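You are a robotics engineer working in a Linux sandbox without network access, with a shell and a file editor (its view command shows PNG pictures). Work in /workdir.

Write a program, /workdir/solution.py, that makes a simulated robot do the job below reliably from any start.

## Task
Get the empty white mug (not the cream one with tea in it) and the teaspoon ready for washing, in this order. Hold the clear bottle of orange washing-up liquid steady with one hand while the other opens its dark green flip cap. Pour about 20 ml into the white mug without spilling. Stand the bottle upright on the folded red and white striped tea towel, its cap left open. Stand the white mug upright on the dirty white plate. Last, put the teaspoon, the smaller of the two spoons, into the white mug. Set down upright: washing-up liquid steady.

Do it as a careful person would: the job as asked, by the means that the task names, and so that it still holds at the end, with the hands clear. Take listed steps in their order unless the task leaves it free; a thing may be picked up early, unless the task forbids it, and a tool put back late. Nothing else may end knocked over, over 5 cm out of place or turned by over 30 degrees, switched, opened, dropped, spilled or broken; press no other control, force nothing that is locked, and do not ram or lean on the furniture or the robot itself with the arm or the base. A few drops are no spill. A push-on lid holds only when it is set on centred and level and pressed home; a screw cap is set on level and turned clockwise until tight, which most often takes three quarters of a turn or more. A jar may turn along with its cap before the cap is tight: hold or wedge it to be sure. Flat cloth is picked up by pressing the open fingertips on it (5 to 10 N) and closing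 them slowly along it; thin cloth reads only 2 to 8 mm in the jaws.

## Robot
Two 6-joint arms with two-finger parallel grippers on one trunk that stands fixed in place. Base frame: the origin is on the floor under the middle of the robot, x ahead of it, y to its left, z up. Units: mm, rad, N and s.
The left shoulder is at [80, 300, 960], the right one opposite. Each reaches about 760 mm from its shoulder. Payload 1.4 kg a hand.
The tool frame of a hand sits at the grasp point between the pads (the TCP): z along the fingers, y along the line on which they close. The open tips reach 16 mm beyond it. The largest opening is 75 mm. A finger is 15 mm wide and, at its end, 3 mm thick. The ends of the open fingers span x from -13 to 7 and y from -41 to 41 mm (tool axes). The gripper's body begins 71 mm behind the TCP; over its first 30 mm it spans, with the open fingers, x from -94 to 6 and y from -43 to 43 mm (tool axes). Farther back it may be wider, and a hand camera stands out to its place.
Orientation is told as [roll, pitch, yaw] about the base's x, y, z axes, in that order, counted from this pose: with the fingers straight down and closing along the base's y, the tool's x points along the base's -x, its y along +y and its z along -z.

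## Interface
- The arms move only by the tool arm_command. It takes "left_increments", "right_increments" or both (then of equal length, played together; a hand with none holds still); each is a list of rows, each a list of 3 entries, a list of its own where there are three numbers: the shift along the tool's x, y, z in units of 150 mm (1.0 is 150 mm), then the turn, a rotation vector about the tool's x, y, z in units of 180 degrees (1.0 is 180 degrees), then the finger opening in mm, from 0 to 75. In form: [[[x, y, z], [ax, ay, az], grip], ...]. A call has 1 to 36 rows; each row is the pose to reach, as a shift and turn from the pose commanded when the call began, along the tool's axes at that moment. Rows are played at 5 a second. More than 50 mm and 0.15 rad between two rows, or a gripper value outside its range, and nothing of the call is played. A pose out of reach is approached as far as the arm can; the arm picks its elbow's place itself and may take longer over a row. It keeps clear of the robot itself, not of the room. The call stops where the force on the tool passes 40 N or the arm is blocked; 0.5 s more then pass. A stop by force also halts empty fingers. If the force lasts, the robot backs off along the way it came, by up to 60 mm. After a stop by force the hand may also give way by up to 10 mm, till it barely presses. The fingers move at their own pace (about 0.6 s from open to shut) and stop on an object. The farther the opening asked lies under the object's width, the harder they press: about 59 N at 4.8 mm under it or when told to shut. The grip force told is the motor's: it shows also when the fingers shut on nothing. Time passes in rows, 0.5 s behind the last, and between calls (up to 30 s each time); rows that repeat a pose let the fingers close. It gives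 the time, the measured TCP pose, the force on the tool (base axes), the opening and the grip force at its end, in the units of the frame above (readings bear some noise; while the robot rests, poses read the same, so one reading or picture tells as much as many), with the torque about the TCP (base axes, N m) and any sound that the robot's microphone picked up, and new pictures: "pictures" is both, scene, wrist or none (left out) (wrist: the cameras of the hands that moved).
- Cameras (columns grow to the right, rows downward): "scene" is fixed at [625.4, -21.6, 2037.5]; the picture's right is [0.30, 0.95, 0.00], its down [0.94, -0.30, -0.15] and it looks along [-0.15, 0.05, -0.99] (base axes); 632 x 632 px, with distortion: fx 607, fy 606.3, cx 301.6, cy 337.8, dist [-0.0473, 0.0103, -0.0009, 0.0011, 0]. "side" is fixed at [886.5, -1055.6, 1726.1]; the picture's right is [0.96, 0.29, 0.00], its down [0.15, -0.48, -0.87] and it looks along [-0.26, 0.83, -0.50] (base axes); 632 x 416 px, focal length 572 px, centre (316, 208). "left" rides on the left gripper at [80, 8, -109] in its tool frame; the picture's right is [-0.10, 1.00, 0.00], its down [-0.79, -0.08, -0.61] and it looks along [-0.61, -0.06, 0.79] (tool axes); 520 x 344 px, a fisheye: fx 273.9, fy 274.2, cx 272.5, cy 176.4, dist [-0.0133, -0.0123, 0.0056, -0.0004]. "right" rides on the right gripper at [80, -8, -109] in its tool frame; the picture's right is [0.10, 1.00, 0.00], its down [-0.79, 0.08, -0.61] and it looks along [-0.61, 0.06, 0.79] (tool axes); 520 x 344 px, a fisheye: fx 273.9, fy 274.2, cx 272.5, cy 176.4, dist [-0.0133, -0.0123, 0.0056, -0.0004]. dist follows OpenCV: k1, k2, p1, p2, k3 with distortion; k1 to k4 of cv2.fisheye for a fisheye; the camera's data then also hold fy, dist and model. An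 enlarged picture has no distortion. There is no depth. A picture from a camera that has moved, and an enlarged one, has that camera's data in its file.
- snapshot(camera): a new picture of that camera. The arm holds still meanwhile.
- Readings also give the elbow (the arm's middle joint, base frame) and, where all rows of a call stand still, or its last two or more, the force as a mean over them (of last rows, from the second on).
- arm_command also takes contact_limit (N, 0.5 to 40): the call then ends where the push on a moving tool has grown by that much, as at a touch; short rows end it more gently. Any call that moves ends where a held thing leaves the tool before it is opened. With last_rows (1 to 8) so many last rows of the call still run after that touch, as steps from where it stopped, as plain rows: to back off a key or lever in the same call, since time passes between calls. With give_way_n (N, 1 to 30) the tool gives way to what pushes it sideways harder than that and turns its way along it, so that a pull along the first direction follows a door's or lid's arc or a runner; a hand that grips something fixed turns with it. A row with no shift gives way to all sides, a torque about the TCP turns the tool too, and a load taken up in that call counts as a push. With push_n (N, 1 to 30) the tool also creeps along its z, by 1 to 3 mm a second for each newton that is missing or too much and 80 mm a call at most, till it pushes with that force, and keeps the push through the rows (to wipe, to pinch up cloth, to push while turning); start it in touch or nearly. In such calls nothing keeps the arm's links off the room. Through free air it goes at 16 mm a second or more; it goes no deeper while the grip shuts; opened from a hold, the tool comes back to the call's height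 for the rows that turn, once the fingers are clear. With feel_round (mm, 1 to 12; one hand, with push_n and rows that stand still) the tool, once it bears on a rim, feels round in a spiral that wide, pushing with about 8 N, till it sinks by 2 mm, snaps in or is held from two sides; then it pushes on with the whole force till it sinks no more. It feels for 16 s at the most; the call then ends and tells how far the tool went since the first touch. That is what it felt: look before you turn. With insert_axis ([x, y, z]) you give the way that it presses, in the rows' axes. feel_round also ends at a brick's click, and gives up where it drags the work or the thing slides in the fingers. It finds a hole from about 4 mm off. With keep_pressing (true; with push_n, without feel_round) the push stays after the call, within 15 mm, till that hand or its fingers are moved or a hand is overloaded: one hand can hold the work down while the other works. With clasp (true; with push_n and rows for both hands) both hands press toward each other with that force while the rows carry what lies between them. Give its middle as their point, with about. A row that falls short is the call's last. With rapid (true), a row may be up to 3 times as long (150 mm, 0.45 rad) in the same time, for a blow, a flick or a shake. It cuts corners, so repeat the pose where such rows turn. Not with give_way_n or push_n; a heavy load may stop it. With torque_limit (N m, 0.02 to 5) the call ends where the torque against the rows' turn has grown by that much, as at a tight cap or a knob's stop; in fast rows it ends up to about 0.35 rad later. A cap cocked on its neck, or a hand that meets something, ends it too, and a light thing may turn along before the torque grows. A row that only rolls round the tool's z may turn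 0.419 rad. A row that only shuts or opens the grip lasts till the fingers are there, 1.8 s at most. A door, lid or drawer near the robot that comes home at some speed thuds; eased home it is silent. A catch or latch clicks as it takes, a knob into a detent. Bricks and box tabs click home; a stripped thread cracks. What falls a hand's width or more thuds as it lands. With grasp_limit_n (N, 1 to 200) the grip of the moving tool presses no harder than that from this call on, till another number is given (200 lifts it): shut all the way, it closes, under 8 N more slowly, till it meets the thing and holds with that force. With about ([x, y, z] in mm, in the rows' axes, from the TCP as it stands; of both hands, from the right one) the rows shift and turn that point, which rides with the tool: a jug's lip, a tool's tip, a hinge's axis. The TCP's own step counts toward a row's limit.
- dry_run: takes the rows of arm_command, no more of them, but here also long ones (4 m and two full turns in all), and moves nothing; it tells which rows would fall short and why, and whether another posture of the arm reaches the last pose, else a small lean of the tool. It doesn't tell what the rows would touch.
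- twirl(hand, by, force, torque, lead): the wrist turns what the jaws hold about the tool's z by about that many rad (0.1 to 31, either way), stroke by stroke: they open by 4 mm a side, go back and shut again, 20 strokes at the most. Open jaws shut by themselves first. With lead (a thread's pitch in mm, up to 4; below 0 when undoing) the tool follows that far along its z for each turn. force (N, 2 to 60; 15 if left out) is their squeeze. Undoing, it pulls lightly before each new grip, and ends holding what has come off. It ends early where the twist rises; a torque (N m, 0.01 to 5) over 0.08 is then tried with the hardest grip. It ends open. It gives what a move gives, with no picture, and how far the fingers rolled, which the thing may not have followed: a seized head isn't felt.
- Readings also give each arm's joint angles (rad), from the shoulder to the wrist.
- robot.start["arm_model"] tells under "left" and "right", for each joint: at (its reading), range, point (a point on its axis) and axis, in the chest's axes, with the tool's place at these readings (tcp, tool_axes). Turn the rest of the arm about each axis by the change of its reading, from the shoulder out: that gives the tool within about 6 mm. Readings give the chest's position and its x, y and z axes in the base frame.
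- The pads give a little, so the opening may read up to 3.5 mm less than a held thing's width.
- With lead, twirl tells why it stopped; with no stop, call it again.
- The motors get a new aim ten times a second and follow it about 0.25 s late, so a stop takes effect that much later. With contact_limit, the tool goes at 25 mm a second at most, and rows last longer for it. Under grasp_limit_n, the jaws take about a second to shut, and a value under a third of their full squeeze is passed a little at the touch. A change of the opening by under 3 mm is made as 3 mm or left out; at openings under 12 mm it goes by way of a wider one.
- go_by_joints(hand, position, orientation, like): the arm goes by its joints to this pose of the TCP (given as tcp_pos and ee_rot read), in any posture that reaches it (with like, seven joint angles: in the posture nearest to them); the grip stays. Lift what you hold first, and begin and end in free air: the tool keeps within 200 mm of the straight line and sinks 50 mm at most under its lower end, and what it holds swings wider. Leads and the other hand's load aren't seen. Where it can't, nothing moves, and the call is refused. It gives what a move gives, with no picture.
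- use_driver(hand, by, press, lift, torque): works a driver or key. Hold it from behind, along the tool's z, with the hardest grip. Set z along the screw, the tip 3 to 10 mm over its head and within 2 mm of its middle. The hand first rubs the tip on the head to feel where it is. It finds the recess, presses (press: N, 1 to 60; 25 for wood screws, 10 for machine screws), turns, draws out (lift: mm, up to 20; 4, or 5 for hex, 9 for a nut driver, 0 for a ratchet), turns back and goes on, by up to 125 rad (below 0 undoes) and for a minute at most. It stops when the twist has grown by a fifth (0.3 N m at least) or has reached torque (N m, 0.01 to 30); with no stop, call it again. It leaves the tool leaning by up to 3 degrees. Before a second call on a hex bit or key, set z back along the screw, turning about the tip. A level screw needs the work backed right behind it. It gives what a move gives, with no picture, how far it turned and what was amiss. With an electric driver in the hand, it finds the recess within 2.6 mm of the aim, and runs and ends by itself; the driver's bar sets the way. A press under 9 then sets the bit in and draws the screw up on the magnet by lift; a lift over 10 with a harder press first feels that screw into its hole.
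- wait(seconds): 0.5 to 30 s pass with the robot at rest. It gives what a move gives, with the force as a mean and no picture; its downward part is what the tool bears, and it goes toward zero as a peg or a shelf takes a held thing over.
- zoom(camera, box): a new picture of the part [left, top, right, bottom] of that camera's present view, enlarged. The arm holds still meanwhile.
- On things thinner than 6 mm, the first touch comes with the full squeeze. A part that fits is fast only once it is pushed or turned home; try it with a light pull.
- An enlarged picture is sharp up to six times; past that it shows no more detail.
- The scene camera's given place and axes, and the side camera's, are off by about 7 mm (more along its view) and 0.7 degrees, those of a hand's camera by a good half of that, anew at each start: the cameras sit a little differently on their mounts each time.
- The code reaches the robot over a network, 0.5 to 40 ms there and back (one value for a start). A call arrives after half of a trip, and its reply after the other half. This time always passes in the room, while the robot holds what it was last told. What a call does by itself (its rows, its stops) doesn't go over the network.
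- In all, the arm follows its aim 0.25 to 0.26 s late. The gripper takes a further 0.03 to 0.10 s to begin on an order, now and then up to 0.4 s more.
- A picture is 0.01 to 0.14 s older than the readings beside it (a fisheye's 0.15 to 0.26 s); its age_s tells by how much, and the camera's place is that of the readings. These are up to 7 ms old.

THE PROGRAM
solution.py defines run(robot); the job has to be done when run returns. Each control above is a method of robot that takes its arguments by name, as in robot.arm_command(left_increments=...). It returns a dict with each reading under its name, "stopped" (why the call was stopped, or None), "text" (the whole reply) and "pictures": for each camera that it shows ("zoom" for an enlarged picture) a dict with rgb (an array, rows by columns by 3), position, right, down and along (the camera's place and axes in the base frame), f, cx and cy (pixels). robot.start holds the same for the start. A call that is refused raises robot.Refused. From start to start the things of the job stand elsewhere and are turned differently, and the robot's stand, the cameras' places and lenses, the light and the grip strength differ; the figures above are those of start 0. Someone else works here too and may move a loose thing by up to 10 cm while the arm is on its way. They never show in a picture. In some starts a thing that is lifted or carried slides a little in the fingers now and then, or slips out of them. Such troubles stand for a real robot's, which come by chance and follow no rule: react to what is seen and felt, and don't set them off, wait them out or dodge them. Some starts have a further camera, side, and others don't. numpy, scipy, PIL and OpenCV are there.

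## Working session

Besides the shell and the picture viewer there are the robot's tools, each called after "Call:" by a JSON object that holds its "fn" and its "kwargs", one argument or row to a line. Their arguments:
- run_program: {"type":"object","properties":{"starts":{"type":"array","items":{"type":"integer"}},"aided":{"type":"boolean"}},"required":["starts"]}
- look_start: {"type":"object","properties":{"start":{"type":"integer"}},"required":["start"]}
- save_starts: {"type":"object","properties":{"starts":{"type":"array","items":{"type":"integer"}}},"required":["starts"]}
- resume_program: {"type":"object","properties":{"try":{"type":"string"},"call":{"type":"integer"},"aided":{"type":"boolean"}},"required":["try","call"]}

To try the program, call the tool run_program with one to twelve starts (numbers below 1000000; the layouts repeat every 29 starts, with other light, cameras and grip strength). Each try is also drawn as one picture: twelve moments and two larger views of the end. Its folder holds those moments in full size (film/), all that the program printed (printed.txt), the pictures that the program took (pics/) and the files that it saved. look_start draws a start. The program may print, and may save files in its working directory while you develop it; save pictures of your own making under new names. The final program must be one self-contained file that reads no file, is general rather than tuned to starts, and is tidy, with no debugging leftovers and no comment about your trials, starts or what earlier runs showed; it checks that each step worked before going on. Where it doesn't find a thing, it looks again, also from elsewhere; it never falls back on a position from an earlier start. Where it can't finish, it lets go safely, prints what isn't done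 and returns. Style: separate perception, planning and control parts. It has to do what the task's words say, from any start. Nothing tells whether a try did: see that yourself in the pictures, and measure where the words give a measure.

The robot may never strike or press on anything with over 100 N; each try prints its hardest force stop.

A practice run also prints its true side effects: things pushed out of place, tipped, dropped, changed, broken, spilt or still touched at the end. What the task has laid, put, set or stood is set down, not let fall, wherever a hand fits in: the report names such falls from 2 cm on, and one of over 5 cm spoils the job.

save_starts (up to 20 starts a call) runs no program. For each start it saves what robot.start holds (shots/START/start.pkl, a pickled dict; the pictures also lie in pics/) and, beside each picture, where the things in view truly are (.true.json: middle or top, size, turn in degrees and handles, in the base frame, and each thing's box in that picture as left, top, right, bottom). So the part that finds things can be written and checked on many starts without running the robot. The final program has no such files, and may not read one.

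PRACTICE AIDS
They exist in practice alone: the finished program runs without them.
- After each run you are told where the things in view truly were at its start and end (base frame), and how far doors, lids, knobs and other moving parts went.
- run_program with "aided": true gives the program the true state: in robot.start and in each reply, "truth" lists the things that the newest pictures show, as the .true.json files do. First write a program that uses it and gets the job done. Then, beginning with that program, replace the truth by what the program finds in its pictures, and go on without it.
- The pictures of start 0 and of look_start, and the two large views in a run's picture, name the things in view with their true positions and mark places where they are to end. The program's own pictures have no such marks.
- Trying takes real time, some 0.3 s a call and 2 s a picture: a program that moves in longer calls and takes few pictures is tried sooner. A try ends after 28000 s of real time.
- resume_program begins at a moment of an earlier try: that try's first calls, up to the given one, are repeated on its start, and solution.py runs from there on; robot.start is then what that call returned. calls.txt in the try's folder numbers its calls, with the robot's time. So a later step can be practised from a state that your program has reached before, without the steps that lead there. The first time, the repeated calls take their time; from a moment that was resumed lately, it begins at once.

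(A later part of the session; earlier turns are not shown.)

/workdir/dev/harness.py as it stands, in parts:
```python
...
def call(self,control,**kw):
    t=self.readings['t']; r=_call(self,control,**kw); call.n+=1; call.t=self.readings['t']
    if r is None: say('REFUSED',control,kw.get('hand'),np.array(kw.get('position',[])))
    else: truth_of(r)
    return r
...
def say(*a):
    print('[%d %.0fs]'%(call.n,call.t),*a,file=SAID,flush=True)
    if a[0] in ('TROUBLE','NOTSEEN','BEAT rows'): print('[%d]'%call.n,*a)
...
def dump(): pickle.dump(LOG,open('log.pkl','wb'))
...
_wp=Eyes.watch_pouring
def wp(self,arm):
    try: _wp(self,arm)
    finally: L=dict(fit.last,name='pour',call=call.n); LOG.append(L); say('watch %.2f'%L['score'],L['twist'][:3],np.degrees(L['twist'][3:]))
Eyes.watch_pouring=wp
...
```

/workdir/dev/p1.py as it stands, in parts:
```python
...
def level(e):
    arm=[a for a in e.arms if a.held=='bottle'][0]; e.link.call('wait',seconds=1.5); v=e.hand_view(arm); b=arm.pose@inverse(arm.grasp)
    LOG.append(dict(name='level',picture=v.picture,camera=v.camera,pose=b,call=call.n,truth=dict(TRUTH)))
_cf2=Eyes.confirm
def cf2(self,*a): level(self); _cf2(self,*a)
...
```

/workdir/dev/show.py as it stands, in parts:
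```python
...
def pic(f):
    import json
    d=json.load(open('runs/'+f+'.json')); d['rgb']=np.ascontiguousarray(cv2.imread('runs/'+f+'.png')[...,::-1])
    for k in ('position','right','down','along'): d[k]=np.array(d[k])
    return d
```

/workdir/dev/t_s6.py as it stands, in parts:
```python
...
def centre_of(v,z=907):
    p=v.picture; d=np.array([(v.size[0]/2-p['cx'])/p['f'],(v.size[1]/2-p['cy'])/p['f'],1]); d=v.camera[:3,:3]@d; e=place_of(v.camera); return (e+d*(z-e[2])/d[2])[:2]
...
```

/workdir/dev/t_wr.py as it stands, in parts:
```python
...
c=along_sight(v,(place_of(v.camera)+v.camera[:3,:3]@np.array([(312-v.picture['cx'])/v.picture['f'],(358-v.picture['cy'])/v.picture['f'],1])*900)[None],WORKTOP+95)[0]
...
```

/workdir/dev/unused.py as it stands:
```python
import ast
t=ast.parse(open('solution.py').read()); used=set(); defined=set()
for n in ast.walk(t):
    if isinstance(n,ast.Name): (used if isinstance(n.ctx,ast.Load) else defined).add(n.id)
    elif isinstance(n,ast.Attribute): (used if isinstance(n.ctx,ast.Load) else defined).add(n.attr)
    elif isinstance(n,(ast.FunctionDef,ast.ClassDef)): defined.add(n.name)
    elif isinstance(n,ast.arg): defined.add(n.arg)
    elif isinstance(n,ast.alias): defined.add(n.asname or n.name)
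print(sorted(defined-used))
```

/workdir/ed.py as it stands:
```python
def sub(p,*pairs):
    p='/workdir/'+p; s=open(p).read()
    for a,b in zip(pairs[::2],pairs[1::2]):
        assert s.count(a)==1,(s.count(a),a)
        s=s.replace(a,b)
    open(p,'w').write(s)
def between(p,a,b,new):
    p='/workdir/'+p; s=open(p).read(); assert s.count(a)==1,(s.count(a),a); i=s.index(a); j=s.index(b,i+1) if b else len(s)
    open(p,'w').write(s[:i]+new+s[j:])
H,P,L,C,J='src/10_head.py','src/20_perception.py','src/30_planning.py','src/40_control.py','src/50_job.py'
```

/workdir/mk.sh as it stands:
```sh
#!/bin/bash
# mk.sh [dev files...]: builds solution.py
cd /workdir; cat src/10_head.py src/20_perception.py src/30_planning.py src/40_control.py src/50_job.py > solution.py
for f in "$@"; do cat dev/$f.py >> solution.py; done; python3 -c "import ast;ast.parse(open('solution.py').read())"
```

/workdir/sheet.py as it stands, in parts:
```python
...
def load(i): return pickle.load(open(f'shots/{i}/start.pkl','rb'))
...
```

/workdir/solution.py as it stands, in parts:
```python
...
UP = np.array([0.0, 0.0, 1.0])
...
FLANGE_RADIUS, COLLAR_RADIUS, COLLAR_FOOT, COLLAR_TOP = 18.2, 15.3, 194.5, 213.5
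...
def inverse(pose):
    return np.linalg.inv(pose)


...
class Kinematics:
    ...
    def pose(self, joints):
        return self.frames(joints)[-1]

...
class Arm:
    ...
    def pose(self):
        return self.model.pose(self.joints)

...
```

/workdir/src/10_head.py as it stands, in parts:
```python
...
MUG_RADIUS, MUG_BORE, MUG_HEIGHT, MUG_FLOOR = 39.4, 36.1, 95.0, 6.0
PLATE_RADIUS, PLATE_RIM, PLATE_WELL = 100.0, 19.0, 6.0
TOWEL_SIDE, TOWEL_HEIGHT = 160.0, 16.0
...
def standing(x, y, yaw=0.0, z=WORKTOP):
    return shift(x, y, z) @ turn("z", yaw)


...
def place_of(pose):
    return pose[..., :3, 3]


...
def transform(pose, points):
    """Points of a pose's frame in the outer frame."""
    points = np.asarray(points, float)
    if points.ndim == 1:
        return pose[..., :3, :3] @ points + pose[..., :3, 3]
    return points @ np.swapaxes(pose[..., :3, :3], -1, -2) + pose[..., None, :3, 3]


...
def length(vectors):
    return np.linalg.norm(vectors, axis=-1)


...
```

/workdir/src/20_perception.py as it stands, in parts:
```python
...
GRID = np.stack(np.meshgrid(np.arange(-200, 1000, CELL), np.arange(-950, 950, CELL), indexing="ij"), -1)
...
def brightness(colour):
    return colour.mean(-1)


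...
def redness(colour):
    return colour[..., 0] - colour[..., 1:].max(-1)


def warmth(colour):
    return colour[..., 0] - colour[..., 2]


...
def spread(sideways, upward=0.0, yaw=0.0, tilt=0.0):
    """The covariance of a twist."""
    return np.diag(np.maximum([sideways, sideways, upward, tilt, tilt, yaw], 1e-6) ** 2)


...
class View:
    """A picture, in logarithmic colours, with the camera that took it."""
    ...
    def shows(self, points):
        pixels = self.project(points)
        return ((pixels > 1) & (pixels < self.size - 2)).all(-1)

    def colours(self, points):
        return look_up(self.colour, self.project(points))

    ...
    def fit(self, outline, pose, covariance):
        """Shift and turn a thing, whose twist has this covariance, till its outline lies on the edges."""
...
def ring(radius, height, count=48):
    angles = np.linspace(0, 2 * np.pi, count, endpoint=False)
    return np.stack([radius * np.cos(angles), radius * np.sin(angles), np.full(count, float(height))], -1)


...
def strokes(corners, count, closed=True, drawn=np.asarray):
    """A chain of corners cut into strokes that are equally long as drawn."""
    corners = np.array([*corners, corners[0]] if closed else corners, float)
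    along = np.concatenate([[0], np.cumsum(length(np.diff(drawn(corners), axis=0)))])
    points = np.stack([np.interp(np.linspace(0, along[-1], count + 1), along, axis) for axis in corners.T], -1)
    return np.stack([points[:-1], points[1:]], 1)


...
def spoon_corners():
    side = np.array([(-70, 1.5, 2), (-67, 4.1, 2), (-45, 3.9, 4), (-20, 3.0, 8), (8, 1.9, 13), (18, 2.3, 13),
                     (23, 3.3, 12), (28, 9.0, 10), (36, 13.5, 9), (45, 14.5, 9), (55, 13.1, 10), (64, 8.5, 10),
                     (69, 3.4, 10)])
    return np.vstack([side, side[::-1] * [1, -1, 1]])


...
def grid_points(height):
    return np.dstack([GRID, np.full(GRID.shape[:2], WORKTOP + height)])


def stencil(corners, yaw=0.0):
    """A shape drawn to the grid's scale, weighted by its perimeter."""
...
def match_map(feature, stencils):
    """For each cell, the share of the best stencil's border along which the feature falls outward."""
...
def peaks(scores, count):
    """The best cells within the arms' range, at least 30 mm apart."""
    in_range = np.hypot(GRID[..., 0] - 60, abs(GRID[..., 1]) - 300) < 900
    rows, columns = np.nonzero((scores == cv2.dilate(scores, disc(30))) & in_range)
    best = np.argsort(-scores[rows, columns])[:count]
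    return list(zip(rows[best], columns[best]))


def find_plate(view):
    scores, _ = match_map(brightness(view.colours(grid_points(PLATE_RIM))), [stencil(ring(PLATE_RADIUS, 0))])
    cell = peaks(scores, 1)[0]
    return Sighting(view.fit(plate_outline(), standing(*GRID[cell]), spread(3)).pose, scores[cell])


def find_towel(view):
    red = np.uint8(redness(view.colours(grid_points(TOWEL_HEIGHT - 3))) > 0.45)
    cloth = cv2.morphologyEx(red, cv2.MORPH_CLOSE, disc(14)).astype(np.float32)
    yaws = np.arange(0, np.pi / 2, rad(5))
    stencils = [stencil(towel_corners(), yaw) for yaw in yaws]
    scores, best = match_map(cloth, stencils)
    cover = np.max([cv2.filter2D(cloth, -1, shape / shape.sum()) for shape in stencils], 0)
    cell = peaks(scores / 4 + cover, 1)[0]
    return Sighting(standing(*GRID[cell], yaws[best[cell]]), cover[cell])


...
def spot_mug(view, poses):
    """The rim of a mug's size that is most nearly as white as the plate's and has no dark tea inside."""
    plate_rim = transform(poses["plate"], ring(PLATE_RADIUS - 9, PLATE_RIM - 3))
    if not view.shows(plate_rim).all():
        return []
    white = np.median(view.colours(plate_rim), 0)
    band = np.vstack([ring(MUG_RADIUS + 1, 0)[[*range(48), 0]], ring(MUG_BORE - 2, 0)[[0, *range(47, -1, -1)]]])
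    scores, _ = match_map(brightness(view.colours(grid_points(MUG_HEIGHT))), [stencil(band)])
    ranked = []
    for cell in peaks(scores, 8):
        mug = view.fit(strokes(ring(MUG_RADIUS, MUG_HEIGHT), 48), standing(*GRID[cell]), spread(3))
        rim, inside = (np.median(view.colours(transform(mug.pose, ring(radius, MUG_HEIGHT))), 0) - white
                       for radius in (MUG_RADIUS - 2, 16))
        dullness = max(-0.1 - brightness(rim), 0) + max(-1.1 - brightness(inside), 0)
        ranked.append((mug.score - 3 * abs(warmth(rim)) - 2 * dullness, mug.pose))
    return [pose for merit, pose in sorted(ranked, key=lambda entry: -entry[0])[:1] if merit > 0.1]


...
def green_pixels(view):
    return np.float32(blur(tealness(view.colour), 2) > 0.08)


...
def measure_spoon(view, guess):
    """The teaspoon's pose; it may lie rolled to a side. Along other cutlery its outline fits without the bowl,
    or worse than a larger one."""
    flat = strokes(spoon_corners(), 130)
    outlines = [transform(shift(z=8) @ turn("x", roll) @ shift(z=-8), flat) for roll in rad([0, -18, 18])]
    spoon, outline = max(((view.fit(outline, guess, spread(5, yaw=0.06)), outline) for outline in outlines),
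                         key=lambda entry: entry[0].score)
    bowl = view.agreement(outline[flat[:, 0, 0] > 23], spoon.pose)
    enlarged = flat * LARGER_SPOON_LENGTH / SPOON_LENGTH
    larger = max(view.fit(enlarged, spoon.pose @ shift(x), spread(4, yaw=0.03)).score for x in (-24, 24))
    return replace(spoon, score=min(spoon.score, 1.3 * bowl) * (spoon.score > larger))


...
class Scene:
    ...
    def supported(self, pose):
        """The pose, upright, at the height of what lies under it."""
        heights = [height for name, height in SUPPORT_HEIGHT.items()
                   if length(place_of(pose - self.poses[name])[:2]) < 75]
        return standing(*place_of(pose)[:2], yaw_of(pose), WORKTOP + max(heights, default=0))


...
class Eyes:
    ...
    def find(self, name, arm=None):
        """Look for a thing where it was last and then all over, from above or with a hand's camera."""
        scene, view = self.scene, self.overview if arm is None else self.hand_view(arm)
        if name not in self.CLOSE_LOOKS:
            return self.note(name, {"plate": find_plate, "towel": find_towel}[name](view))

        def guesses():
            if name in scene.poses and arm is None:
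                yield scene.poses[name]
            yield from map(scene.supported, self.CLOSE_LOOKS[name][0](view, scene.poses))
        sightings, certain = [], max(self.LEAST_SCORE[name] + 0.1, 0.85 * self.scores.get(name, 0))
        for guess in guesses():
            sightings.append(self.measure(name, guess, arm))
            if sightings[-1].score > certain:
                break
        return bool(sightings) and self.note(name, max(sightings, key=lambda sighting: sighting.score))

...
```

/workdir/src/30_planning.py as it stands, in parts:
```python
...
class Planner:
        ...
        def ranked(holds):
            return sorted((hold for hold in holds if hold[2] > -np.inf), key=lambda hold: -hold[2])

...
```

View /workdir/view/a.png

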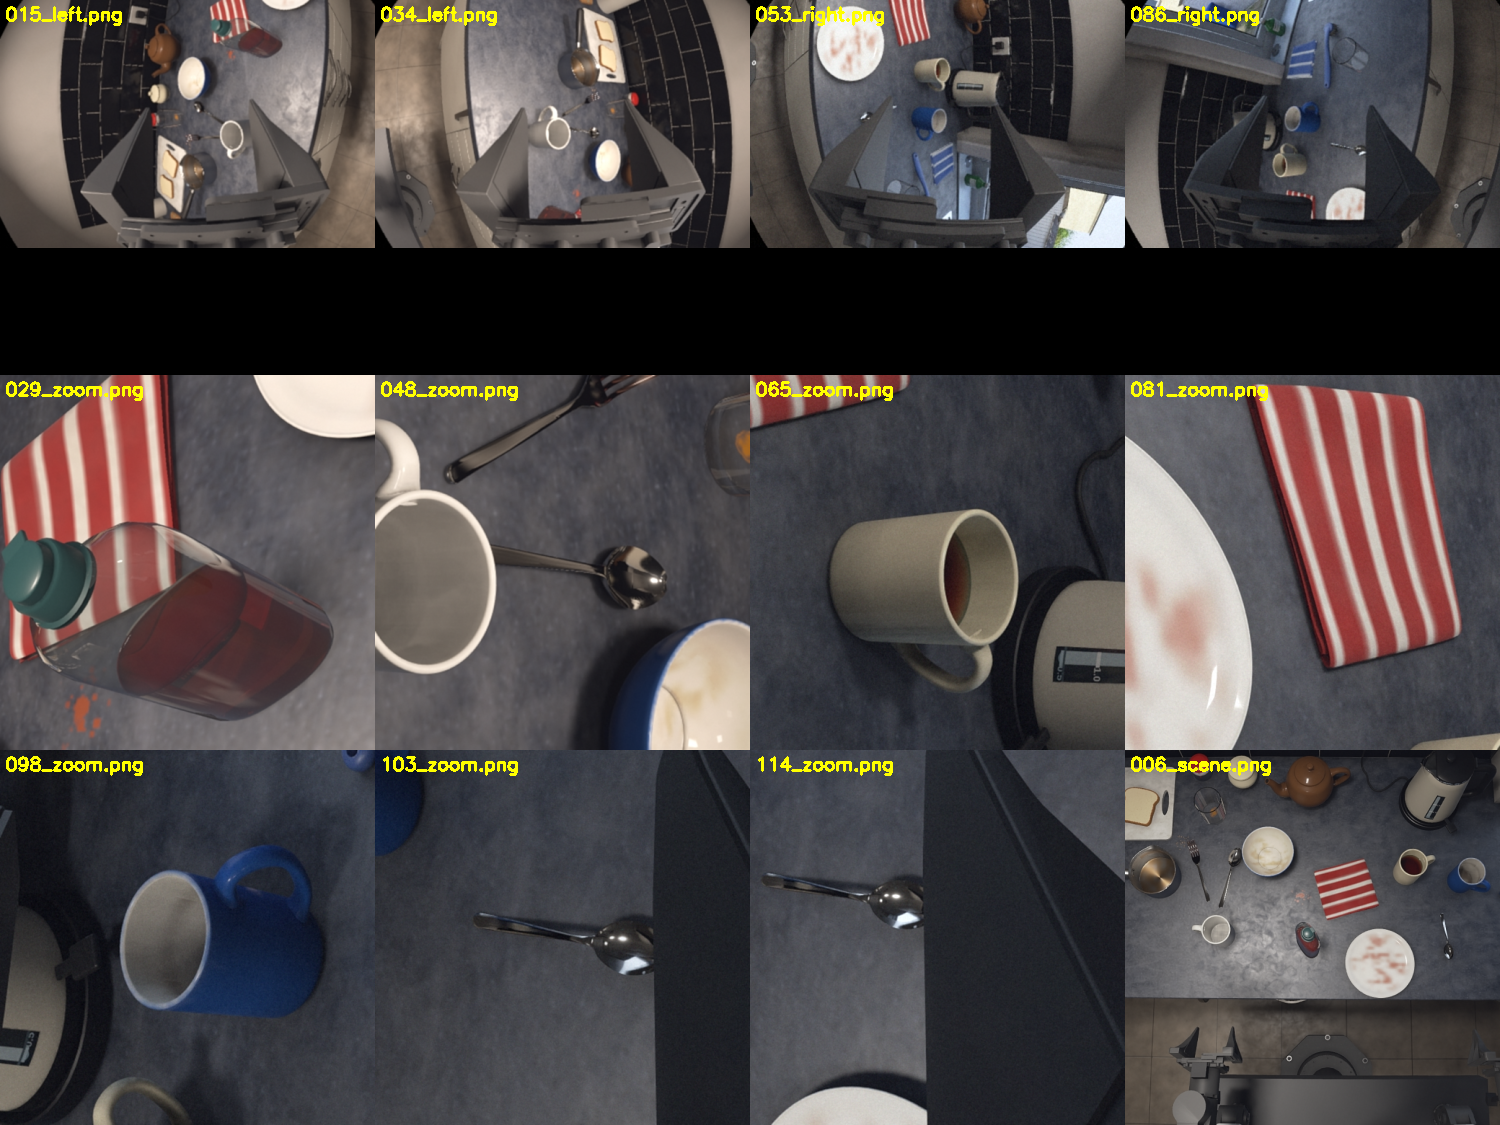

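```bash
cd /workdir; export PYTHONPATH=$PYTHONPATH:.:dev; cat > dev/t_lk2.py <<'EOF'
exec(open('dev/t_s6.py').read().split("ims=[]")[0])
import re
def cands(view,plate):
    plate_rim = transform(plate, ring(PLATE_RADIUS - 9, PLATE_RIM - 3))
    white = np.median(view.colours(plate_rim), 0)
    band = np.vstack([ring(MUG_RADIUS + 1, 0)[[*range(48), 0]], ring(MUG_BORE - 2, 0)[[0, *range(47, -1, -1)]]])
    scores, _ = match_map(brightness(view.colours(grid_points(MUG_HEIGHT))), [stencil(band)])
    out=[]
    for cell in peaks(scores, 8):
        mug = view.fit(strokes(ring(MUG_RADIUS, MUG_HEIGHT), 48), standing(*GRID[cell]), spread(3))
        rim, inside = (np.median(view.colours(transform(mug.pose, ring(radius, MUG_HEIGHT))), 0) - white for radius in (MUG_RADIUS - 2, 16))
        dullness = max(-0.1 - brightness(rim), 0) + max(-1.1 - brightness(inside), 0)
        out.append((round(float(mug.score - 3 * abs(warmth(rim)) - 2 * dullness),2),round(mug.score,2),round(float(warmth(rim)),2),round(float(brightness(rim)),2),round(float(brightness(inside)),2),place_of(mug.pose)[:2].astype(int).tolist()))
    return sorted(out,reverse=True)
M=[]
for d in sorted(glob.glob('runs/05[0156]_*')):
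    f=sorted(glob.glob(d+'/pics/*_scene.json'))[1]; v=View(pic(f[5:-5])); c=cands(v,find_plate(v).pose); M.append((c[0][0],c[1][0],c[0][2],c[0][3]))
M=np.array(M); print(len(M),np.sort(M[:,0])[:8],np.sort(M[:,1])[-8:],np.sort(abs(M[:,2]))[-5:],np.sort(M[:,3])[:5])
for d in sorted(glob.glob('runs/060_*')):
    v=View(pic(d[5:]+'/pics/006_scene')); plate=find_plate(v).pose; print(d,cands(v,plate)[0]); last=None
    for f in sorted(glob.glob(d+'/pics/*_left.json')+glob.glob(d+'/pics/*_right.json'))[2:]:
        v=View(pic(f[5:-5]))
        if last is not None and length(place_of(v.camera)-last)<5: continue
        last=place_of(v.camera)
        print('  ',f[-14:],v.shows(transform(plate, ring(PLATE_RADIUS - 9, PLATE_RIM - 3))).mean().round(2),cands(v,plate)[:2])
EOF
python3 dev/t_lk2.py
```

```text
44 [0.71 0.73 0.75 0.75 0.75 0.75 0.75 0.76] [-0.    0.03  0.03  0.04  0.06  0.08  0.11  0.14] [0.02 0.02 0.02 0.02 0.03] [-0.14 -0.14 -0.13 -0.11 -0.1 ]
runs/060_start1 (0.84, 0.85, -0.0, 0.03, -0.28, [591, 343])
   /015_left.json 0.19 [(0.72, 0.83, -0.0, -0.15, -0.6, [580, 338]), (-0.96, 0.0, 0.22, -0.26, -0.82, [618, -258])]
   /034_left.json 0.0 [(0.77, 0.79, -0.01, 1.05, 0.66, [567, 347]), (0.22, 0.26, -0.01, 0.66, 0.67, [523, 412])]
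   053_right.json 1.0 [(0.15, 0.6, 0.15, -0.03, -0.16, [718, -176]), (-0.7, 0.21, -0.3, -0.02, -0.15, [665, -448])]
   086_right.json 1.0 [(0.61, 0.89, -0.09, 0.8, 0.82, [733, -361]), (0.1, 0.71, 0.2, 1.08, 0.63, [762, -204])]
runs/060_start16 (0.75, 0.82, -0.02, 0.1, -0.48, [473, 338])
   /015_left.json 0.15 [(-0.06, 0.18, -0.08, 0.03, -0.48, [518, -6]), (-0.09, 0.24, 0.06, -0.17, -0.21, [857, 473])]
   /045_left.json 0.0 [(0.56, 0.57, -0.0, 0.59, 0.24, [493, 330]), (0.21, 0.3, -0.03, -0.1, -0.03, [148, 248])]
   076_right.json 1.0 [(-0.24, 0.73, 0.16, -0.34, -0.73, [766, -192]), (-0.41, 0.89, -0.13, -0.55, -0.6, [747, -351])]
   095_right.json 1.0 [(0.49, 0.72, 0.08, 1.09, 0.66, [757, -209]), (0.23, 0.88, -0.22, 0.95, 0.79, [740, -366])]
runs/060_start26 (0.84, 0.85, -0.0, 0.0, -0.28, [423, 274])
   /015_left.json 0.04 [(0.26, 0.59, 0.11, 0.7, 0.15, [421, 269]), (0.19, 0.23, -0.01, 0.01, -0.01, [532, 16])]
   /045_left.json 0.0 [(0.21, 0.23, 0.01, 0.01, -0.09, [708, 650]), (0.19, 0.28, -0.03, -0.06, -0.03, [153, 238])]
   076_right.json 1.0 [(-0.3, 0.62, -0.04, -0.5, -0.67, [681, -192]), (-1.04, 0.29, 0.3, -0.32, -0.13, [572, -32])]
   107_right.json 0.77 [(0.22, 0.35, -0.04, -0.02, -0.1, [589, -127]), (0.13, 0.52, -0.13, 0.41, 0.94, [634, -377])]Traceback (most recent call last):
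  File "/workdir/dev/t_lk2.py", line 20, in <module>
    v=View(pic(d[5:]+'/pics/006_scene')); plate=find_plate(v).pose; print(d,cands(v,plate)[0]); last=None
           ~~~^^^^^^^^^^^^^^^^^^^^^^^^^
  File "<string>", line 4, in pic
FileNotFoundError: [Errno 2] No such file or directory: 'runs/060_start9/pics/006_scene.json'
```

```bash
cd /workdir; export PYTHONPATH=$PYTHONPATH:.:dev; cat > /tmp/t.py <<'EOF'
exec(open('dev/t_s6.py').read().split("ims=[]")[0])
A=sum((pickle.load(open('/tmp/sp_roll%d.pkl'%p,'rb')) for p in (0,1)),[])
T,F=[],[]
for n,R,larger in A:
    b=max(R,key=lambda r:R[r][0]); s=min(R[b][0],1.3*R[b][1])*(R[b][0]>larger)
    if s<.38: continue
    v=View(pic(n)); plain=(redness(v.colour)>.45).mean()<.02 and green_pixels(v).mean()<.003
    pts=transform(R[b][2],spoon_corners()[7:-7]*[1,.6,1]); c=v.colours(pts); x=np.percentile(redness(c),75)
    (T if plain or s>.57 else F).append((round(float(x),2),round(float(s),2)))
print(len(T),sorted(T)[-12:]); print(len(F),sorted(F))
EOF
python3 /tmp/t.py
```

```text
147 [(0.1, 0.72), (0.1, 0.72), (0.1, 0.77), (0.12, 0.57), (0.12, 0.68), (0.13, 0.62), (0.15, 0.62), (0.19, 0.38), (0.19, 0.74), (0.7, 0.85), (0.7, 0.85), (0.72, 0.79)]
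49 [(-0.28, 0.39), (-0.27, 0.51), (-0.15, 0.41), (-0.11, 0.43), (-0.09, 0.39), (-0.07, 0.39), (-0.05, 0.41), (-0.04, 0.38), (-0.03, 0.39), (-0.02, 0.52), (0.0, 0.42), (0.02, 0.39), (0.06, 0.43), (0.06, 0.44), (0.12, 0.42), (0.12, 0.5), (0.19, 0.4), (0.19, 0.4), (0.19, 0.47), (0.29, 0.41), (0.35, 0.53), (0.36, 0.44), (0.36, 0.51), (0.38, 0.51), (0.38, 0.56), (0.39, 0.53), (0.52, 0.52), (0.54, 0.39), (0.56, 0.53), (0.56, 0.55), (0.57, 0.55), (0.64, 0.38), (0.69, 0.47), (0.8, 0.4), (0.83, 0.47), (0.89, 0.43), (0.89, 0.49), (0.89, 0.52), (0.9, 0.41), (0.91, 0.48), (0.91, 0.52), (0.92, 0.44), (0.93, 0.4), (0.97, 0.44), (0.99, 0.48), (0.99, 0.49), (1.0, 0.42), (1.01, 0.53), (1.07, 0.51)]
```

```bash
cd /workdir; export PYTHONPATH=$PYTHONPATH:.:dev; cat > /tmp/e1.py <<'EOF'
from ed import *
sub(P,'''    or worse than a larger one."""
''','''    or worse than a larger one; along the towel's stripes the bowl is red."""
''','''    return replace(spoon, score=min(spoon.score, 1.3 * bowl) * (spoon.score > larger))
''','''    red = np.percentile(redness(view.colours(transform(spoon.pose, spoon_corners()[7:-7] * [1, 0.6, 1]))), 75) > 0.3
    return replace(spoon, score=min(spoon.score, 1.3 * bowl) * (spoon.score > larger and not red))
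''','''    red = np.uint8(redness(view.colours(grid_points(TOWEL_HEIGHT - 3))) > 0.45)
''','''    points = grid_points(TOWEL_HEIGHT - 3)
    red = np.uint8((redness(view.colours(points)) > 0.45) & view.shows(points))
''','''    if not view.shows(plate_rim).all():
        return []
    white = np.median(view.colours(plate_rim), 0)
''','''    if view.shows(plate_rim).sum() < 6:
        return []
    white = np.median(view.colours(plate_rim[view.shows(plate_rim)]), 0)
''','''        dullness = max(-0.1 - brightness(rim), 0) + max(-1.1 - brightness(inside), 0)
        ranked.append((mug.score - 3 * abs(warmth(rim)) - 2 * dullness, mug.pose))
''','''        off_white = max(-0.1 - brightness(rim), brightness(rim) - 0.4, 0) + max(-1.1 - brightness(inside), 0)
        ranked.append((mug.score - 3 * abs(warmth(rim)) - 2 * off_white, mug.pose))
''','if merit > 0.1]','if merit > 0.3]',
'''        """Look for a thing where it was last and then all over, from above or with a hand's camera."""
''','''        """Look for a thing where it was last and then all over. A hand's camera, which tells like things apart
        less well than the one above, keeps to the neighbourhood of where the thing was."""
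''','''            if name in scene.poses and arm is None:
                yield scene.poses[name]
            yield from map(scene.supported, self.CLOSE_LOOKS[name][0](view, scene.poses))
''','''            if name in scene.poses and arm is None:
                yield scene.poses[name]
            for guess in self.CLOSE_LOOKS[name][0](view, scene.poses):
                if arm is None or length(place_of(guess - scene.poses.get(name, guess))) < 250:
                    yield scene.supported(guess)
''')
EOF
python3 /tmp/e1.py; awk 'length>120' src/*.py; cat > /tmp/t.py <<'EOF'
exec(open('dev/t_s6.py').read().split("ims=[]")[0])
# every overview: towel, plate and mug as found now
import collections
for d in sorted(glob.glob('runs/056_*')):
    out=[]
    for f in sorted(glob.glob(d+'/pics/*_scene.json'))[1:]:
        n=int(f[-14:-11])
        if not (glob.glob(d+'/pics/%03d_zoom.json'%(n+1))): continue
        v=View(pic(f[5:-5])); p=find_plate(v); m=spot_mug(v,{'plate':p.pose}); out.append('%d'%len(m))
    print(d,''.join(out))
EOF
python3 /tmp/t.py
```

```text
runs/056_start103 1111111
runs/056_start105 1100
runs/056_start106 1111101000
runs/056_start20 1110
runs/056_start21 1111111
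runs/056_start22 11110
runs/056_start23 11111111
runs/056_start24 1110
runs/056_start25 11111
runs/056_start26 111111111111111
runs/056_start27 1110
runs/056_start28 11111111
```

```bash
cd /workdir; export PYTHONPATH=$PYTHONPATH:.:dev; cat > /tmp/t.py <<'EOF'
exec(open('dev/t_lk2.py').read().split("M=[]")[0])
for d in ('runs/056_start105','runs/056_start106','runs/056_start20','runs/056_start22','runs/056_start24'):
    for f in sorted(glob.glob(d+'/pics/*_scene.json'))[1:]:
        n=int(f[-14:-11])
        if not (glob.glob(d+'/pics/%03d_zoom.json'%(n+1))): continue
        v=View(pic(f[5:-5])); p=find_plate(v); c=cands(v,p.pose)
        if c[0][0]<.6: print(f,place_of(p.pose)[:2].astype(int),c[:2])
EOF
python3 /tmp/t.py
```

```text
runs/056_start105/pics/190_scene.json [ 279 -582] [(0.13, 0.72, 0.0, -0.12, -1.37, [276, -585]), (0.04, 0.91, -0.16, -0.3, -1.07, [327, -820])]
runs/056_start105/pics/219_scene.json [ 280 -582] [(0.09, 0.91, -0.15, -0.29, -1.06, [327, -820]), (-0.29, 0.9, 0.08, -0.11, -1.58, [458, -722])]
runs/056_start106/pics/285_scene.json [509 -99] [(0.28, 0.59, -0.01, -0.25, -0.68, [539, 413]), (-0.38, 0.56, -0.02, -0.54, -0.54, [-42, 615])]
runs/056_start106/pics/330_scene.json [ 509 -100] [(0.41, 0.84, 0.07, -0.21, -0.67, [539, 413]), (-0.35, 0.56, -0.01, -0.54, -0.55, [-42, 614])]
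runs/056_start106/pics/369_scene.json [509 -99] [(0.15, 0.65, -0.01, -0.27, -1.17, [512, -99]), (-0.37, 0.53, -0.01, -0.53, -0.54, [-45, 620])]
runs/056_start106/pics/407_scene.json [509 -99] [(0.19, 0.66, -0.0, -0.27, -1.17, [512, -99]), (-0.36, 0.53, -0.01, -0.53, -0.54, [-43, 620])]
runs/056_start106/pics/443_scene.json [509 -99] [(-0.22, 0.62, -0.01, -0.29, -1.31, [513, -99]), (-0.38, 0.53, -0.01, -0.54, -0.55, [-42, 619])]
runs/056_start20/pics/186_scene.json [475 -77] [(0.57, 0.66, 0.03, -0.09, -0.53, [474, -75]), (-0.21, 0.93, -0.18, -0.39, -0.65, [694, -307])]
runs/056_start20/pics/217_scene.json [475 -77] [(0.13, 0.62, 0.05, -0.28, -0.59, [472, -74]), (-0.12, 0.37, -0.05, -0.28, -0.17, [35, -316])]
runs/056_start22/pics/256_scene.json [ 495 -170] [(0.26, 0.65, -0.02, -0.16, -1.21, [488, -170]), (-0.1, 0.92, -0.14, -0.4, -0.92, [769, -352])]
runs/056_start24/pics/187_scene.json [ 513 -182] [(0.59, 0.82, -0.02, -0.18, -0.84, [507, -181]), (-0.19, 0.49, 0.0, -0.44, -0.44, [-15, 553])]
runs/056_start24/pics/217_scene.json [ 513 -182] [(0.29, 0.77, -0.01, -0.27, -1.16, [507, -182]), (-0.22, 0.5, 0.01, -0.44, -0.44, [-14, 553])]
```

```bash
cd /workdir; export PYTHONPATH=$PYTHONPATH:.:dev; cat > dev/t_mu.py <<'EOF'
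exec(open('dev/t_s6.py').read().split("ims=[]")[0])
part=int(sys.argv[1]); out=[]
band = np.vstack([ring(MUG_RADIUS + 1, 0)[[*range(48), 0]], ring(MUG_BORE - 2, 0)[[0, *range(47, -1, -1)]]])
for d in sorted(glob.glob('runs/05[0156]_*')+glob.glob('runs/04[89]_*'))[part::2]:
    for f in sorted(glob.glob(d+'/pics/*_scene.json'))[1:]:
        n=int(f[-14:-11])
        if not (glob.glob(d+'/pics/%03d_zoom.json'%(n+1)) and glob.glob(d+'/pics/%03d_zoom.json'%(n+2))): continue
        view=View(pic(f[5:-5])); plate=find_plate(view).pose
        white = np.median(view.colours(transform(plate, ring(PLATE_RADIUS - 9, PLATE_RIM - 3))), 0)
        Z=[centre_of(View(pic(z[5:-5])),970) for k in (2,3,4) for z in glob.glob(d+'/pics/%03d_zoom.json'%(n+k))]
        scores, _ = match_map(brightness(view.colours(grid_points(MUG_HEIGHT))), [stencil(band)]); C=[]
        for cell in peaks(scores, 8):
            mug = view.fit(strokes(ring(MUG_RADIUS, MUG_HEIGHT), 48), standing(*GRID[cell]), spread(3))
            rim, inside = (np.median(view.colours(transform(mug.pose, ring(radius, MUG_HEIGHT))), 0) - white for radius in (MUG_RADIUS - 2, 16))
            C.append((min(length(z-place_of(mug.pose)[:2]) for z in Z)<15,mug.score,rim,inside,place_of(mug.pose)))
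        out.append((f,C))
pickle.dump(out,open('/tmp/mu%d.pkl'%part,'wb')); print(len(out))
EOF
time (OMP_NUM_THREADS=1 python3 dev/t_mu.py 0 & OMP_NUM_THREADS=1 python3 dev/t_mu.py 1; wait)
cat > dev/t_mv.py <<'EOF'
exec(open('dev/t_s6.py').read().split("ims=[]")[0])
A=sum((pickle.load(open('/tmp/mu%d.pkl'%p,'rb')) for p in (0,1)),[])
T=np.array([(c[1],warmth(c[2]),brightness(c[2]),*c[3]) for f,C in A for c in C if c[0] and c[1]>.45]); F=np.array([(c[1],warmth(c[2]),brightness(c[2]),*c[3]) for f,C in A for c in C if not c[0] and c[1]>.45])
print(len(A),len(T),len(F)); print(np.percentile(T,[0,1,5,50,95,99,100],axis=0))
im=np.full((500,1500,3),255,np.uint8)
for k,(i,j,xr,yr) in enumerate(((1,2,(-.3,.3),(-.8,.3)),(1,4,(-.3,.3),(-2.5,.3)),(1,0,(-.3,.3),(.4,1)))):
    for X,col in ((F,(255,0,0)),(T,(0,140,0))):
        for x in X: cv2.circle(im,(int(k*500+np.clip((x[i]-xr[0])/(xr[1]-xr[0]),0,1)*490),int(495-np.clip((x[j]-yr[0])/(yr[1]-yr[0]),0,1)*490)),2,col,-1)
    cv2.line(im,(k*500,0),(k*500,500),(0,0,0))
cv2.imwrite('view/a.png',im[...,::-1])
EOF
python3 dev/t_mv.py
```

```text
167
186
353 351 1125
[[ 0.54 -0.07 -0.37 -1.54 -1.53 -1.91]
 [ 0.58 -0.04 -0.29 -1.25 -1.27 -1.87]
 [ 0.62 -0.03 -0.19 -0.94 -0.97 -1.82]
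 [ 0.82 -0.   -0.06 -0.55 -0.6  -0.78]
 [ 0.88  0.03  0.1  -0.11 -0.12 -0.16]
 [ 0.89  0.05  0.15  0.18  0.19  0.19]
 [ 0.9   0.07  0.24  0.19  0.2   0.22]]
real	2m8.987s
user	3m52.130s
sys	0m7.870s
```

View /workdir/view/a.png

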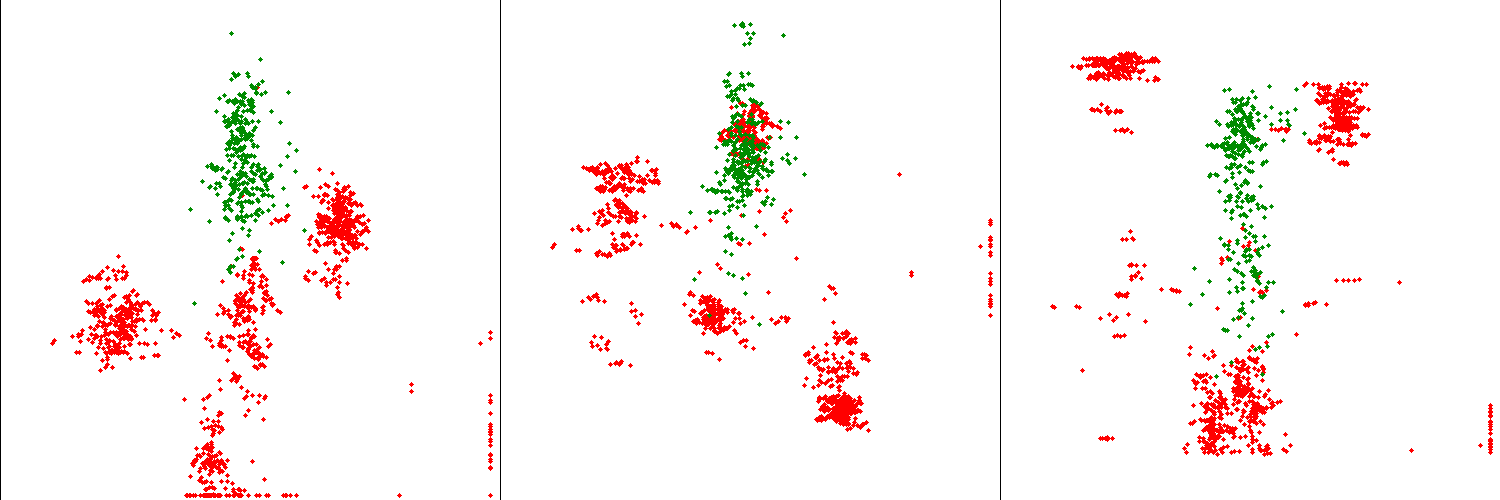

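```bash
cd /workdir; export PYTHONPATH=$PYTHONPATH:.:dev; cat >> dev/t_mv.py <<'EOF'
def merit(X,a,w0,b,b0,c,c0): return X[:,0]-a*(abs(X[:,1])-w0).clip(0)-b*(b0-X[:,2]).clip(0)-c*(c0-X[:,4]).clip(0)
F=F[~((abs(F[:,1])<.07)&(F[:,2]>-.2)&(F[:,0]>.75)&(F[:,4]>-1.2))] if 0 else F
for p in ((3,0,2,-.1,2,-1.1),(6,.03,1.5,-.15,1,-1.3),(6,.04,2,-.2,2,-1.3),(7,.04,2,-.2,1,-1.2),(6,.03,2,-.2,1,-1.2),(8,.05,2,-.2,1.5,-1.25)):
    print(p,np.sort(merit(T,*p))[:9],np.sort(merit(F,*p))[-12:])
p=(6,.03,2,-.2,1,-1.2); m=merit(F,*p); print(F[np.argsort(-m)[:8]])
for f,C in A:
    for c in C:
        if not c[0] and merit(np.array([(c[1],warmth(c[2]),brightness(c[2]),*c[3])]),*p)[0]>.33: print(f,c[4].astype(int),round(c[1],2),[d[4].astype(int) for d in C if d[0]])
EOF
python3 dev/t_mv.py | tail -n +9 | head -50
```

```text
(3, 0, 2, -0.1, 2, -1.1) [-0.55 -0.39 -0.39 -0.09  0.13  0.15  0.18  0.28  0.28] [0.13 0.13 0.14 0.14 0.14 0.14 0.14 0.15 0.18 0.19 0.66 0.79]
(6, 0.03, 1.5, -0.15, 1, -1.3) [0.16 0.28 0.34 0.35 0.4  0.41 0.45 0.47 0.49] [0.35 0.35 0.48 0.48 0.48 0.49 0.52 0.52 0.54 0.58 0.73 0.83]
(6, 0.04, 2, -0.2, 2, -1.3) [0.1  0.21 0.29 0.43 0.44 0.47 0.5  0.51 0.53] [0.38 0.4  0.4  0.41 0.42 0.42 0.43 0.44 0.45 0.46 0.73 0.83]
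(7, 0.04, 2, -0.2, 1, -1.2) [0.11 0.23 0.36 0.4  0.43 0.45 0.5  0.51 0.53] [0.4  0.4  0.46 0.46 0.47 0.5  0.52 0.53 0.53 0.55 0.73 0.83]
(6, 0.03, 2, -0.2, 1, -1.2) [0.08 0.23 0.3  0.37 0.4  0.41 0.5  0.51 0.51] [0.4  0.4  0.42 0.42 0.42 0.45 0.47 0.47 0.49 0.54 0.73 0.83]
(8, 0.05, 2, -0.2, 1.5, -1.25) [0.14 0.21 0.32 0.44 0.47 0.5  0.5  0.51 0.53] [0.4  0.4  0.45 0.46 0.46 0.46 0.46 0.48 0.49 0.49 0.73 0.83]
[[ 0.83  0.02  0.12 -0.27 -0.38 -1.47]
 [ 0.73 -0.   -0.13 -0.47 -0.47 -0.47]
 [ 0.85  0.03 -0.19 -1.03 -1.5  -1.72]
 [ 0.85  0.04 -0.18 -1.05 -1.52 -1.73]
 [ 0.85  0.04 -0.19 -1.05 -1.51 -1.72]
 [ 0.85  0.05 -0.18 -1.02 -1.49 -1.71]
 [ 0.85  0.05 -0.18 -1.03 -1.48 -1.71]
 [ 0.85  0.05 -0.18 -1.03 -1.5  -1.72]]
runs/048_start10/pics/266_scene.json [443 -90 899] 0.34 [array([ 509, -126,  900])]
runs/048_start3/pics/177_scene.json [-15 471 900] 0.49 [array([583, -44, 900])]
runs/048_start3/pics/209_scene.json [-13 470 900] 0.5 [array([583, -44, 899])]
runs/050_start37/pics/205_scene.json [396  -9 900] 0.35 [array([437, -70, 899])]
runs/050_start37/pics/237_scene.json [396  -9 900] 0.35 [array([437, -69, 900])]
runs/050_start75/pics/193_scene.json [ 503 -259  899] 0.41 [array([ 459, -196,  900])]
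runs/050_start75/pics/230_scene.json [ 503 -259  900] 0.42 [array([ 459, -196,  899])]
runs/050_start75/pics/261_scene.json [ 502 -259  900] 0.4 [array([ 459, -196,  899])]
runs/050_start75/pics/301_scene.json [ 502 -260  900] 0.41 [array([ 459, -196,  899])]
runs/051_start100/pics/006_scene.json [ 764 -194  900] 0.85 [array([584, 278, 900])]
runs/051_start100/pics/073_scene.json [ 764 -194  900] 0.85 [array([584, 278, 900])]
runs/051_start100/pics/121_scene.json [ 764 -194  900] 0.85 [array([584, 278, 900])]
runs/051_start100/pics/226_scene.json [ 764 -194  900] 0.85 [array([584, 278, 899])]
runs/051_start100/pics/266_scene.json [ 764 -194  899] 0.85 [array([ 532, -121,  899])]
runs/051_start100/pics/298_scene.json [ 764 -194  899] 0.85 [array([ 532, -121,  900])]
runs/051_start100/pics/326_scene.json [ 764 -194  899] 0.85 [array([ 532, -121,  899])]
runs/051_start100/pics/361_scene.json [ 764 -194  900] 0.85 [array([ 532, -121,  899])]
runs/051_start61/pics/182_scene.json [ 22 446 899] 0.58 [array([587, -38, 899])]
runs/051_start61/pics/212_scene.json [ 23 446 899] 0.58 [array([587, -39, 899])]
runs/051_start65/pics/264_scene.json [465  30 899] 0.34 [array([526, -11, 899])]
runs/051_start65/pics/332_scene.json [465  30 900] 0.35 [array([525, -11, 900])]
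runs/051_start76/pics/191_scene.json [ 290 -523  900] 0.36 [array([ 244, -582,  900])]
runs/051_start76/pics/222_scene.json [ 290 -523  899] 0.35 [array([ 243, -582,  899])]
runs/048_start4/pics/006_scene.json [ 95 267 899] 0.42 [array([557, 384, 900])]
runs/048_start4/pics/279_scene.json [ 556 -118  900] 0.73 []
runs/048_start4/pics/319_scene.json [103 268 899] 0.42 [array([ 557, -117,  899])]
runs/050_start36/pics/006_scene.json [ 72 350 900] 0.51 [array([439, 300, 900])]
runs/050_start36/pics/071_scene.json [ 71 353 900] 0.5 [array([439, 300, 900])]
runs/050_start36/pics/170_scene.json [ 72 353 900] 0.51 [array([439, 300, 900])]
runs/050_start36/pics/242_scene.json [ 77 350 900] 0.51 [array([439, 300, 900])]
runs/050_start36/pics/305_scene.json [439 300 900] 0.83 []
runs/050_start36/pics/305_scene.json [ 73 353 899] 0.51 []
runs/050_start36/pics/379_scene.json [ 75 353 900] 0.5 [array([439, 300, 899])]
runs/050_start36/pics/469_scene.json [ 71 353 900] 0.51 [array([439, 300, 900])]
runs/050_start36/pics/510_scene.json [ 75 352 899] 0.51 [array([439, 300, 900])]
runs/050_start36/pics/646_scene.json [ 73 355 900] 0.51 [array([439, 300, 899])]
```

```bash
cd /workdir; export PYTHONPATH=$PYTHONPATH:.:dev; cat > /tmp/e1.py <<'EOF'
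from ed import *
sub(P,'''max(-1.1 - brightness(inside), 0)
        ranked.append((mug.score - 3 * abs(warmth(rim)) - 2 * off_white, mug.pose))
''','''max(-1.1 - inside[1], 0)
        near_last = "mug" in poses and length(place_of(mug.pose - poses["mug"])) < 140
        ranked.append((mug.score - 3 * abs(warmth(rim)) - 2 * off_white + 0.25 * near_last, mug.pose))
''')
EOF
python3 /tmp/e1.py; sed -n '/^def spot_mug/,/^def find_worktop/p' src/20_perception.py; cat > /tmp/t.py <<'EOF'
exec(open('dev/t_s6.py').read().split("ims=[]")[0])
for d in sorted(glob.glob('runs/060_*')):
    v=View(pic(sorted(glob.glob(d+'/pics/*_scene.json'))[1][5:-5])); plate=find_plate(v).pose; mug=spot_mug(v,{'plate':plate})[0]; towel=find_towel(v).pose; last=None
    for f in sorted(glob.glob(d+'/pics/*_left.json')+glob.glob(d+'/pics/*_right.json'))[2:]:
        v=View(pic(f[5:-5]))
        if last is not None and length(place_of(v.camera)-last)<5: continue
        last=place_of(v.camera); t=find_towel(v)
        print(f[5:],[int(length(place_of(m-mug))) for m in spot_mug(v,{'plate':plate})],'towel %.2f d%d'%(t.score,length(place_of(t.pose-towel))))
EOF
python3 /tmp/t.py
```

```text
def spot_mug(view, poses):
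    """The rim of a mug's size that is most nearly as white as the plate's and has no dark tea inside."""
    plate_rim = transform(poses["plate"], ring(PLATE_RADIUS - 9, PLATE_RIM - 3))
    if view.shows(plate_rim).sum() < 6:
        return []
    white = np.median(view.colours(plate_rim[view.shows(plate_rim)]), 0)
    band = np.vstack([ring(MUG_RADIUS + 1, 0)[[*range(48), 0]], ring(MUG_BORE - 2, 0)[[0, *range(47, -1, -1)]]])
    scores, _ = match_map(brightness(view.colours(grid_points(MUG_HEIGHT))), [stencil(band)])
    ranked = []
    for cell in peaks(scores, 8):
        mug = view.fit(strokes(ring(MUG_RADIUS, MUG_HEIGHT), 48), standing(*GRID[cell]), spread(3))
        rim, inside = (np.median(view.colours(transform(mug.pose, ring(radius, MUG_HEIGHT))), 0) - white
                       for radius in (MUG_RADIUS - 2, 16))
        off_white = max(-0.1 - brightness(rim), brightness(rim) - 0.4, 0) + max(-1.1 - inside[1], 0)
        near_last = "mug" in poses and length(place_of(mug.pose - poses["mug"])) < 140
        ranked.append((mug.score - 3 * abs(warmth(rim)) - 2 * off_white + 0.25 * near_last, mug.pose))
    return [pose for merit, pose in sorted(ranked, key=lambda entry: -entry[0])[:1] if merit > 0.3]


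def find_worktop(view):
060_start1/pics/015_left.json [12] towel 0.52 d54
060_start1/pics/034_left.json [] towel 0.02 d211
060_start1/pics/053_right.json [] towel 0.70 d54
060_start1/pics/086_right.json [] towel 0.08 d20
060_start16/pics/015_left.json [] towel 0.97 d38
060_start16/pics/045_left.json [] towel 0.02 d146
060_start16/pics/076_right.json [] towel 0.79 d15
060_start16/pics/095_right.json [] towel 0.03 d192
060_start26/pics/015_left.json [] towel 0.63 d12
060_start26/pics/045_left.json [] towel 0.21 d100
060_start26/pics/076_right.json [] towel 0.68 d43
060_start26/pics/107_right.json [] towel 0.30 d125
060_start9/pics/016_left.json [] towel 0.87 d37
060_start9/pics/047_left.json [] towel 0.12 d68
060_start9/pics/077_right.json [] towel 0.74 d81
060_start9/pics/108_right.json [] towel 0.00 d1404
```

```bash
cd /workdir; export PYTHONPATH=$PYTHONPATH:.:dev; python3 - <<'EOF'
from ed import *
sub('dev/harness.py','''    try: _wp(self,arm)
    finally: L=dict(fit.last,name='pour',call=call.n); LOG.append(L); say('watch %.2f'%L['score'],L['twist'][:3],np.degrees(L['twist'][3:]))''','''    b=arm.pose@inverse(arm.grasp)
    try: _wp(self,arm)
    finally: L=dict(fit.last,name='pour',call=call.n,pose=b); LOG.append(L); say('watch %.2f'%L['score'],transform(L['found']-b,COLLAR_TOP*UP),np.degrees(L['twist'][3:]))''')
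EOF
./mk.sh; python3 dev/unused.py; awk 'length>120' solution.py; ./mk.sh harness
```

```text
['_', '__bool__', '__init__']
```

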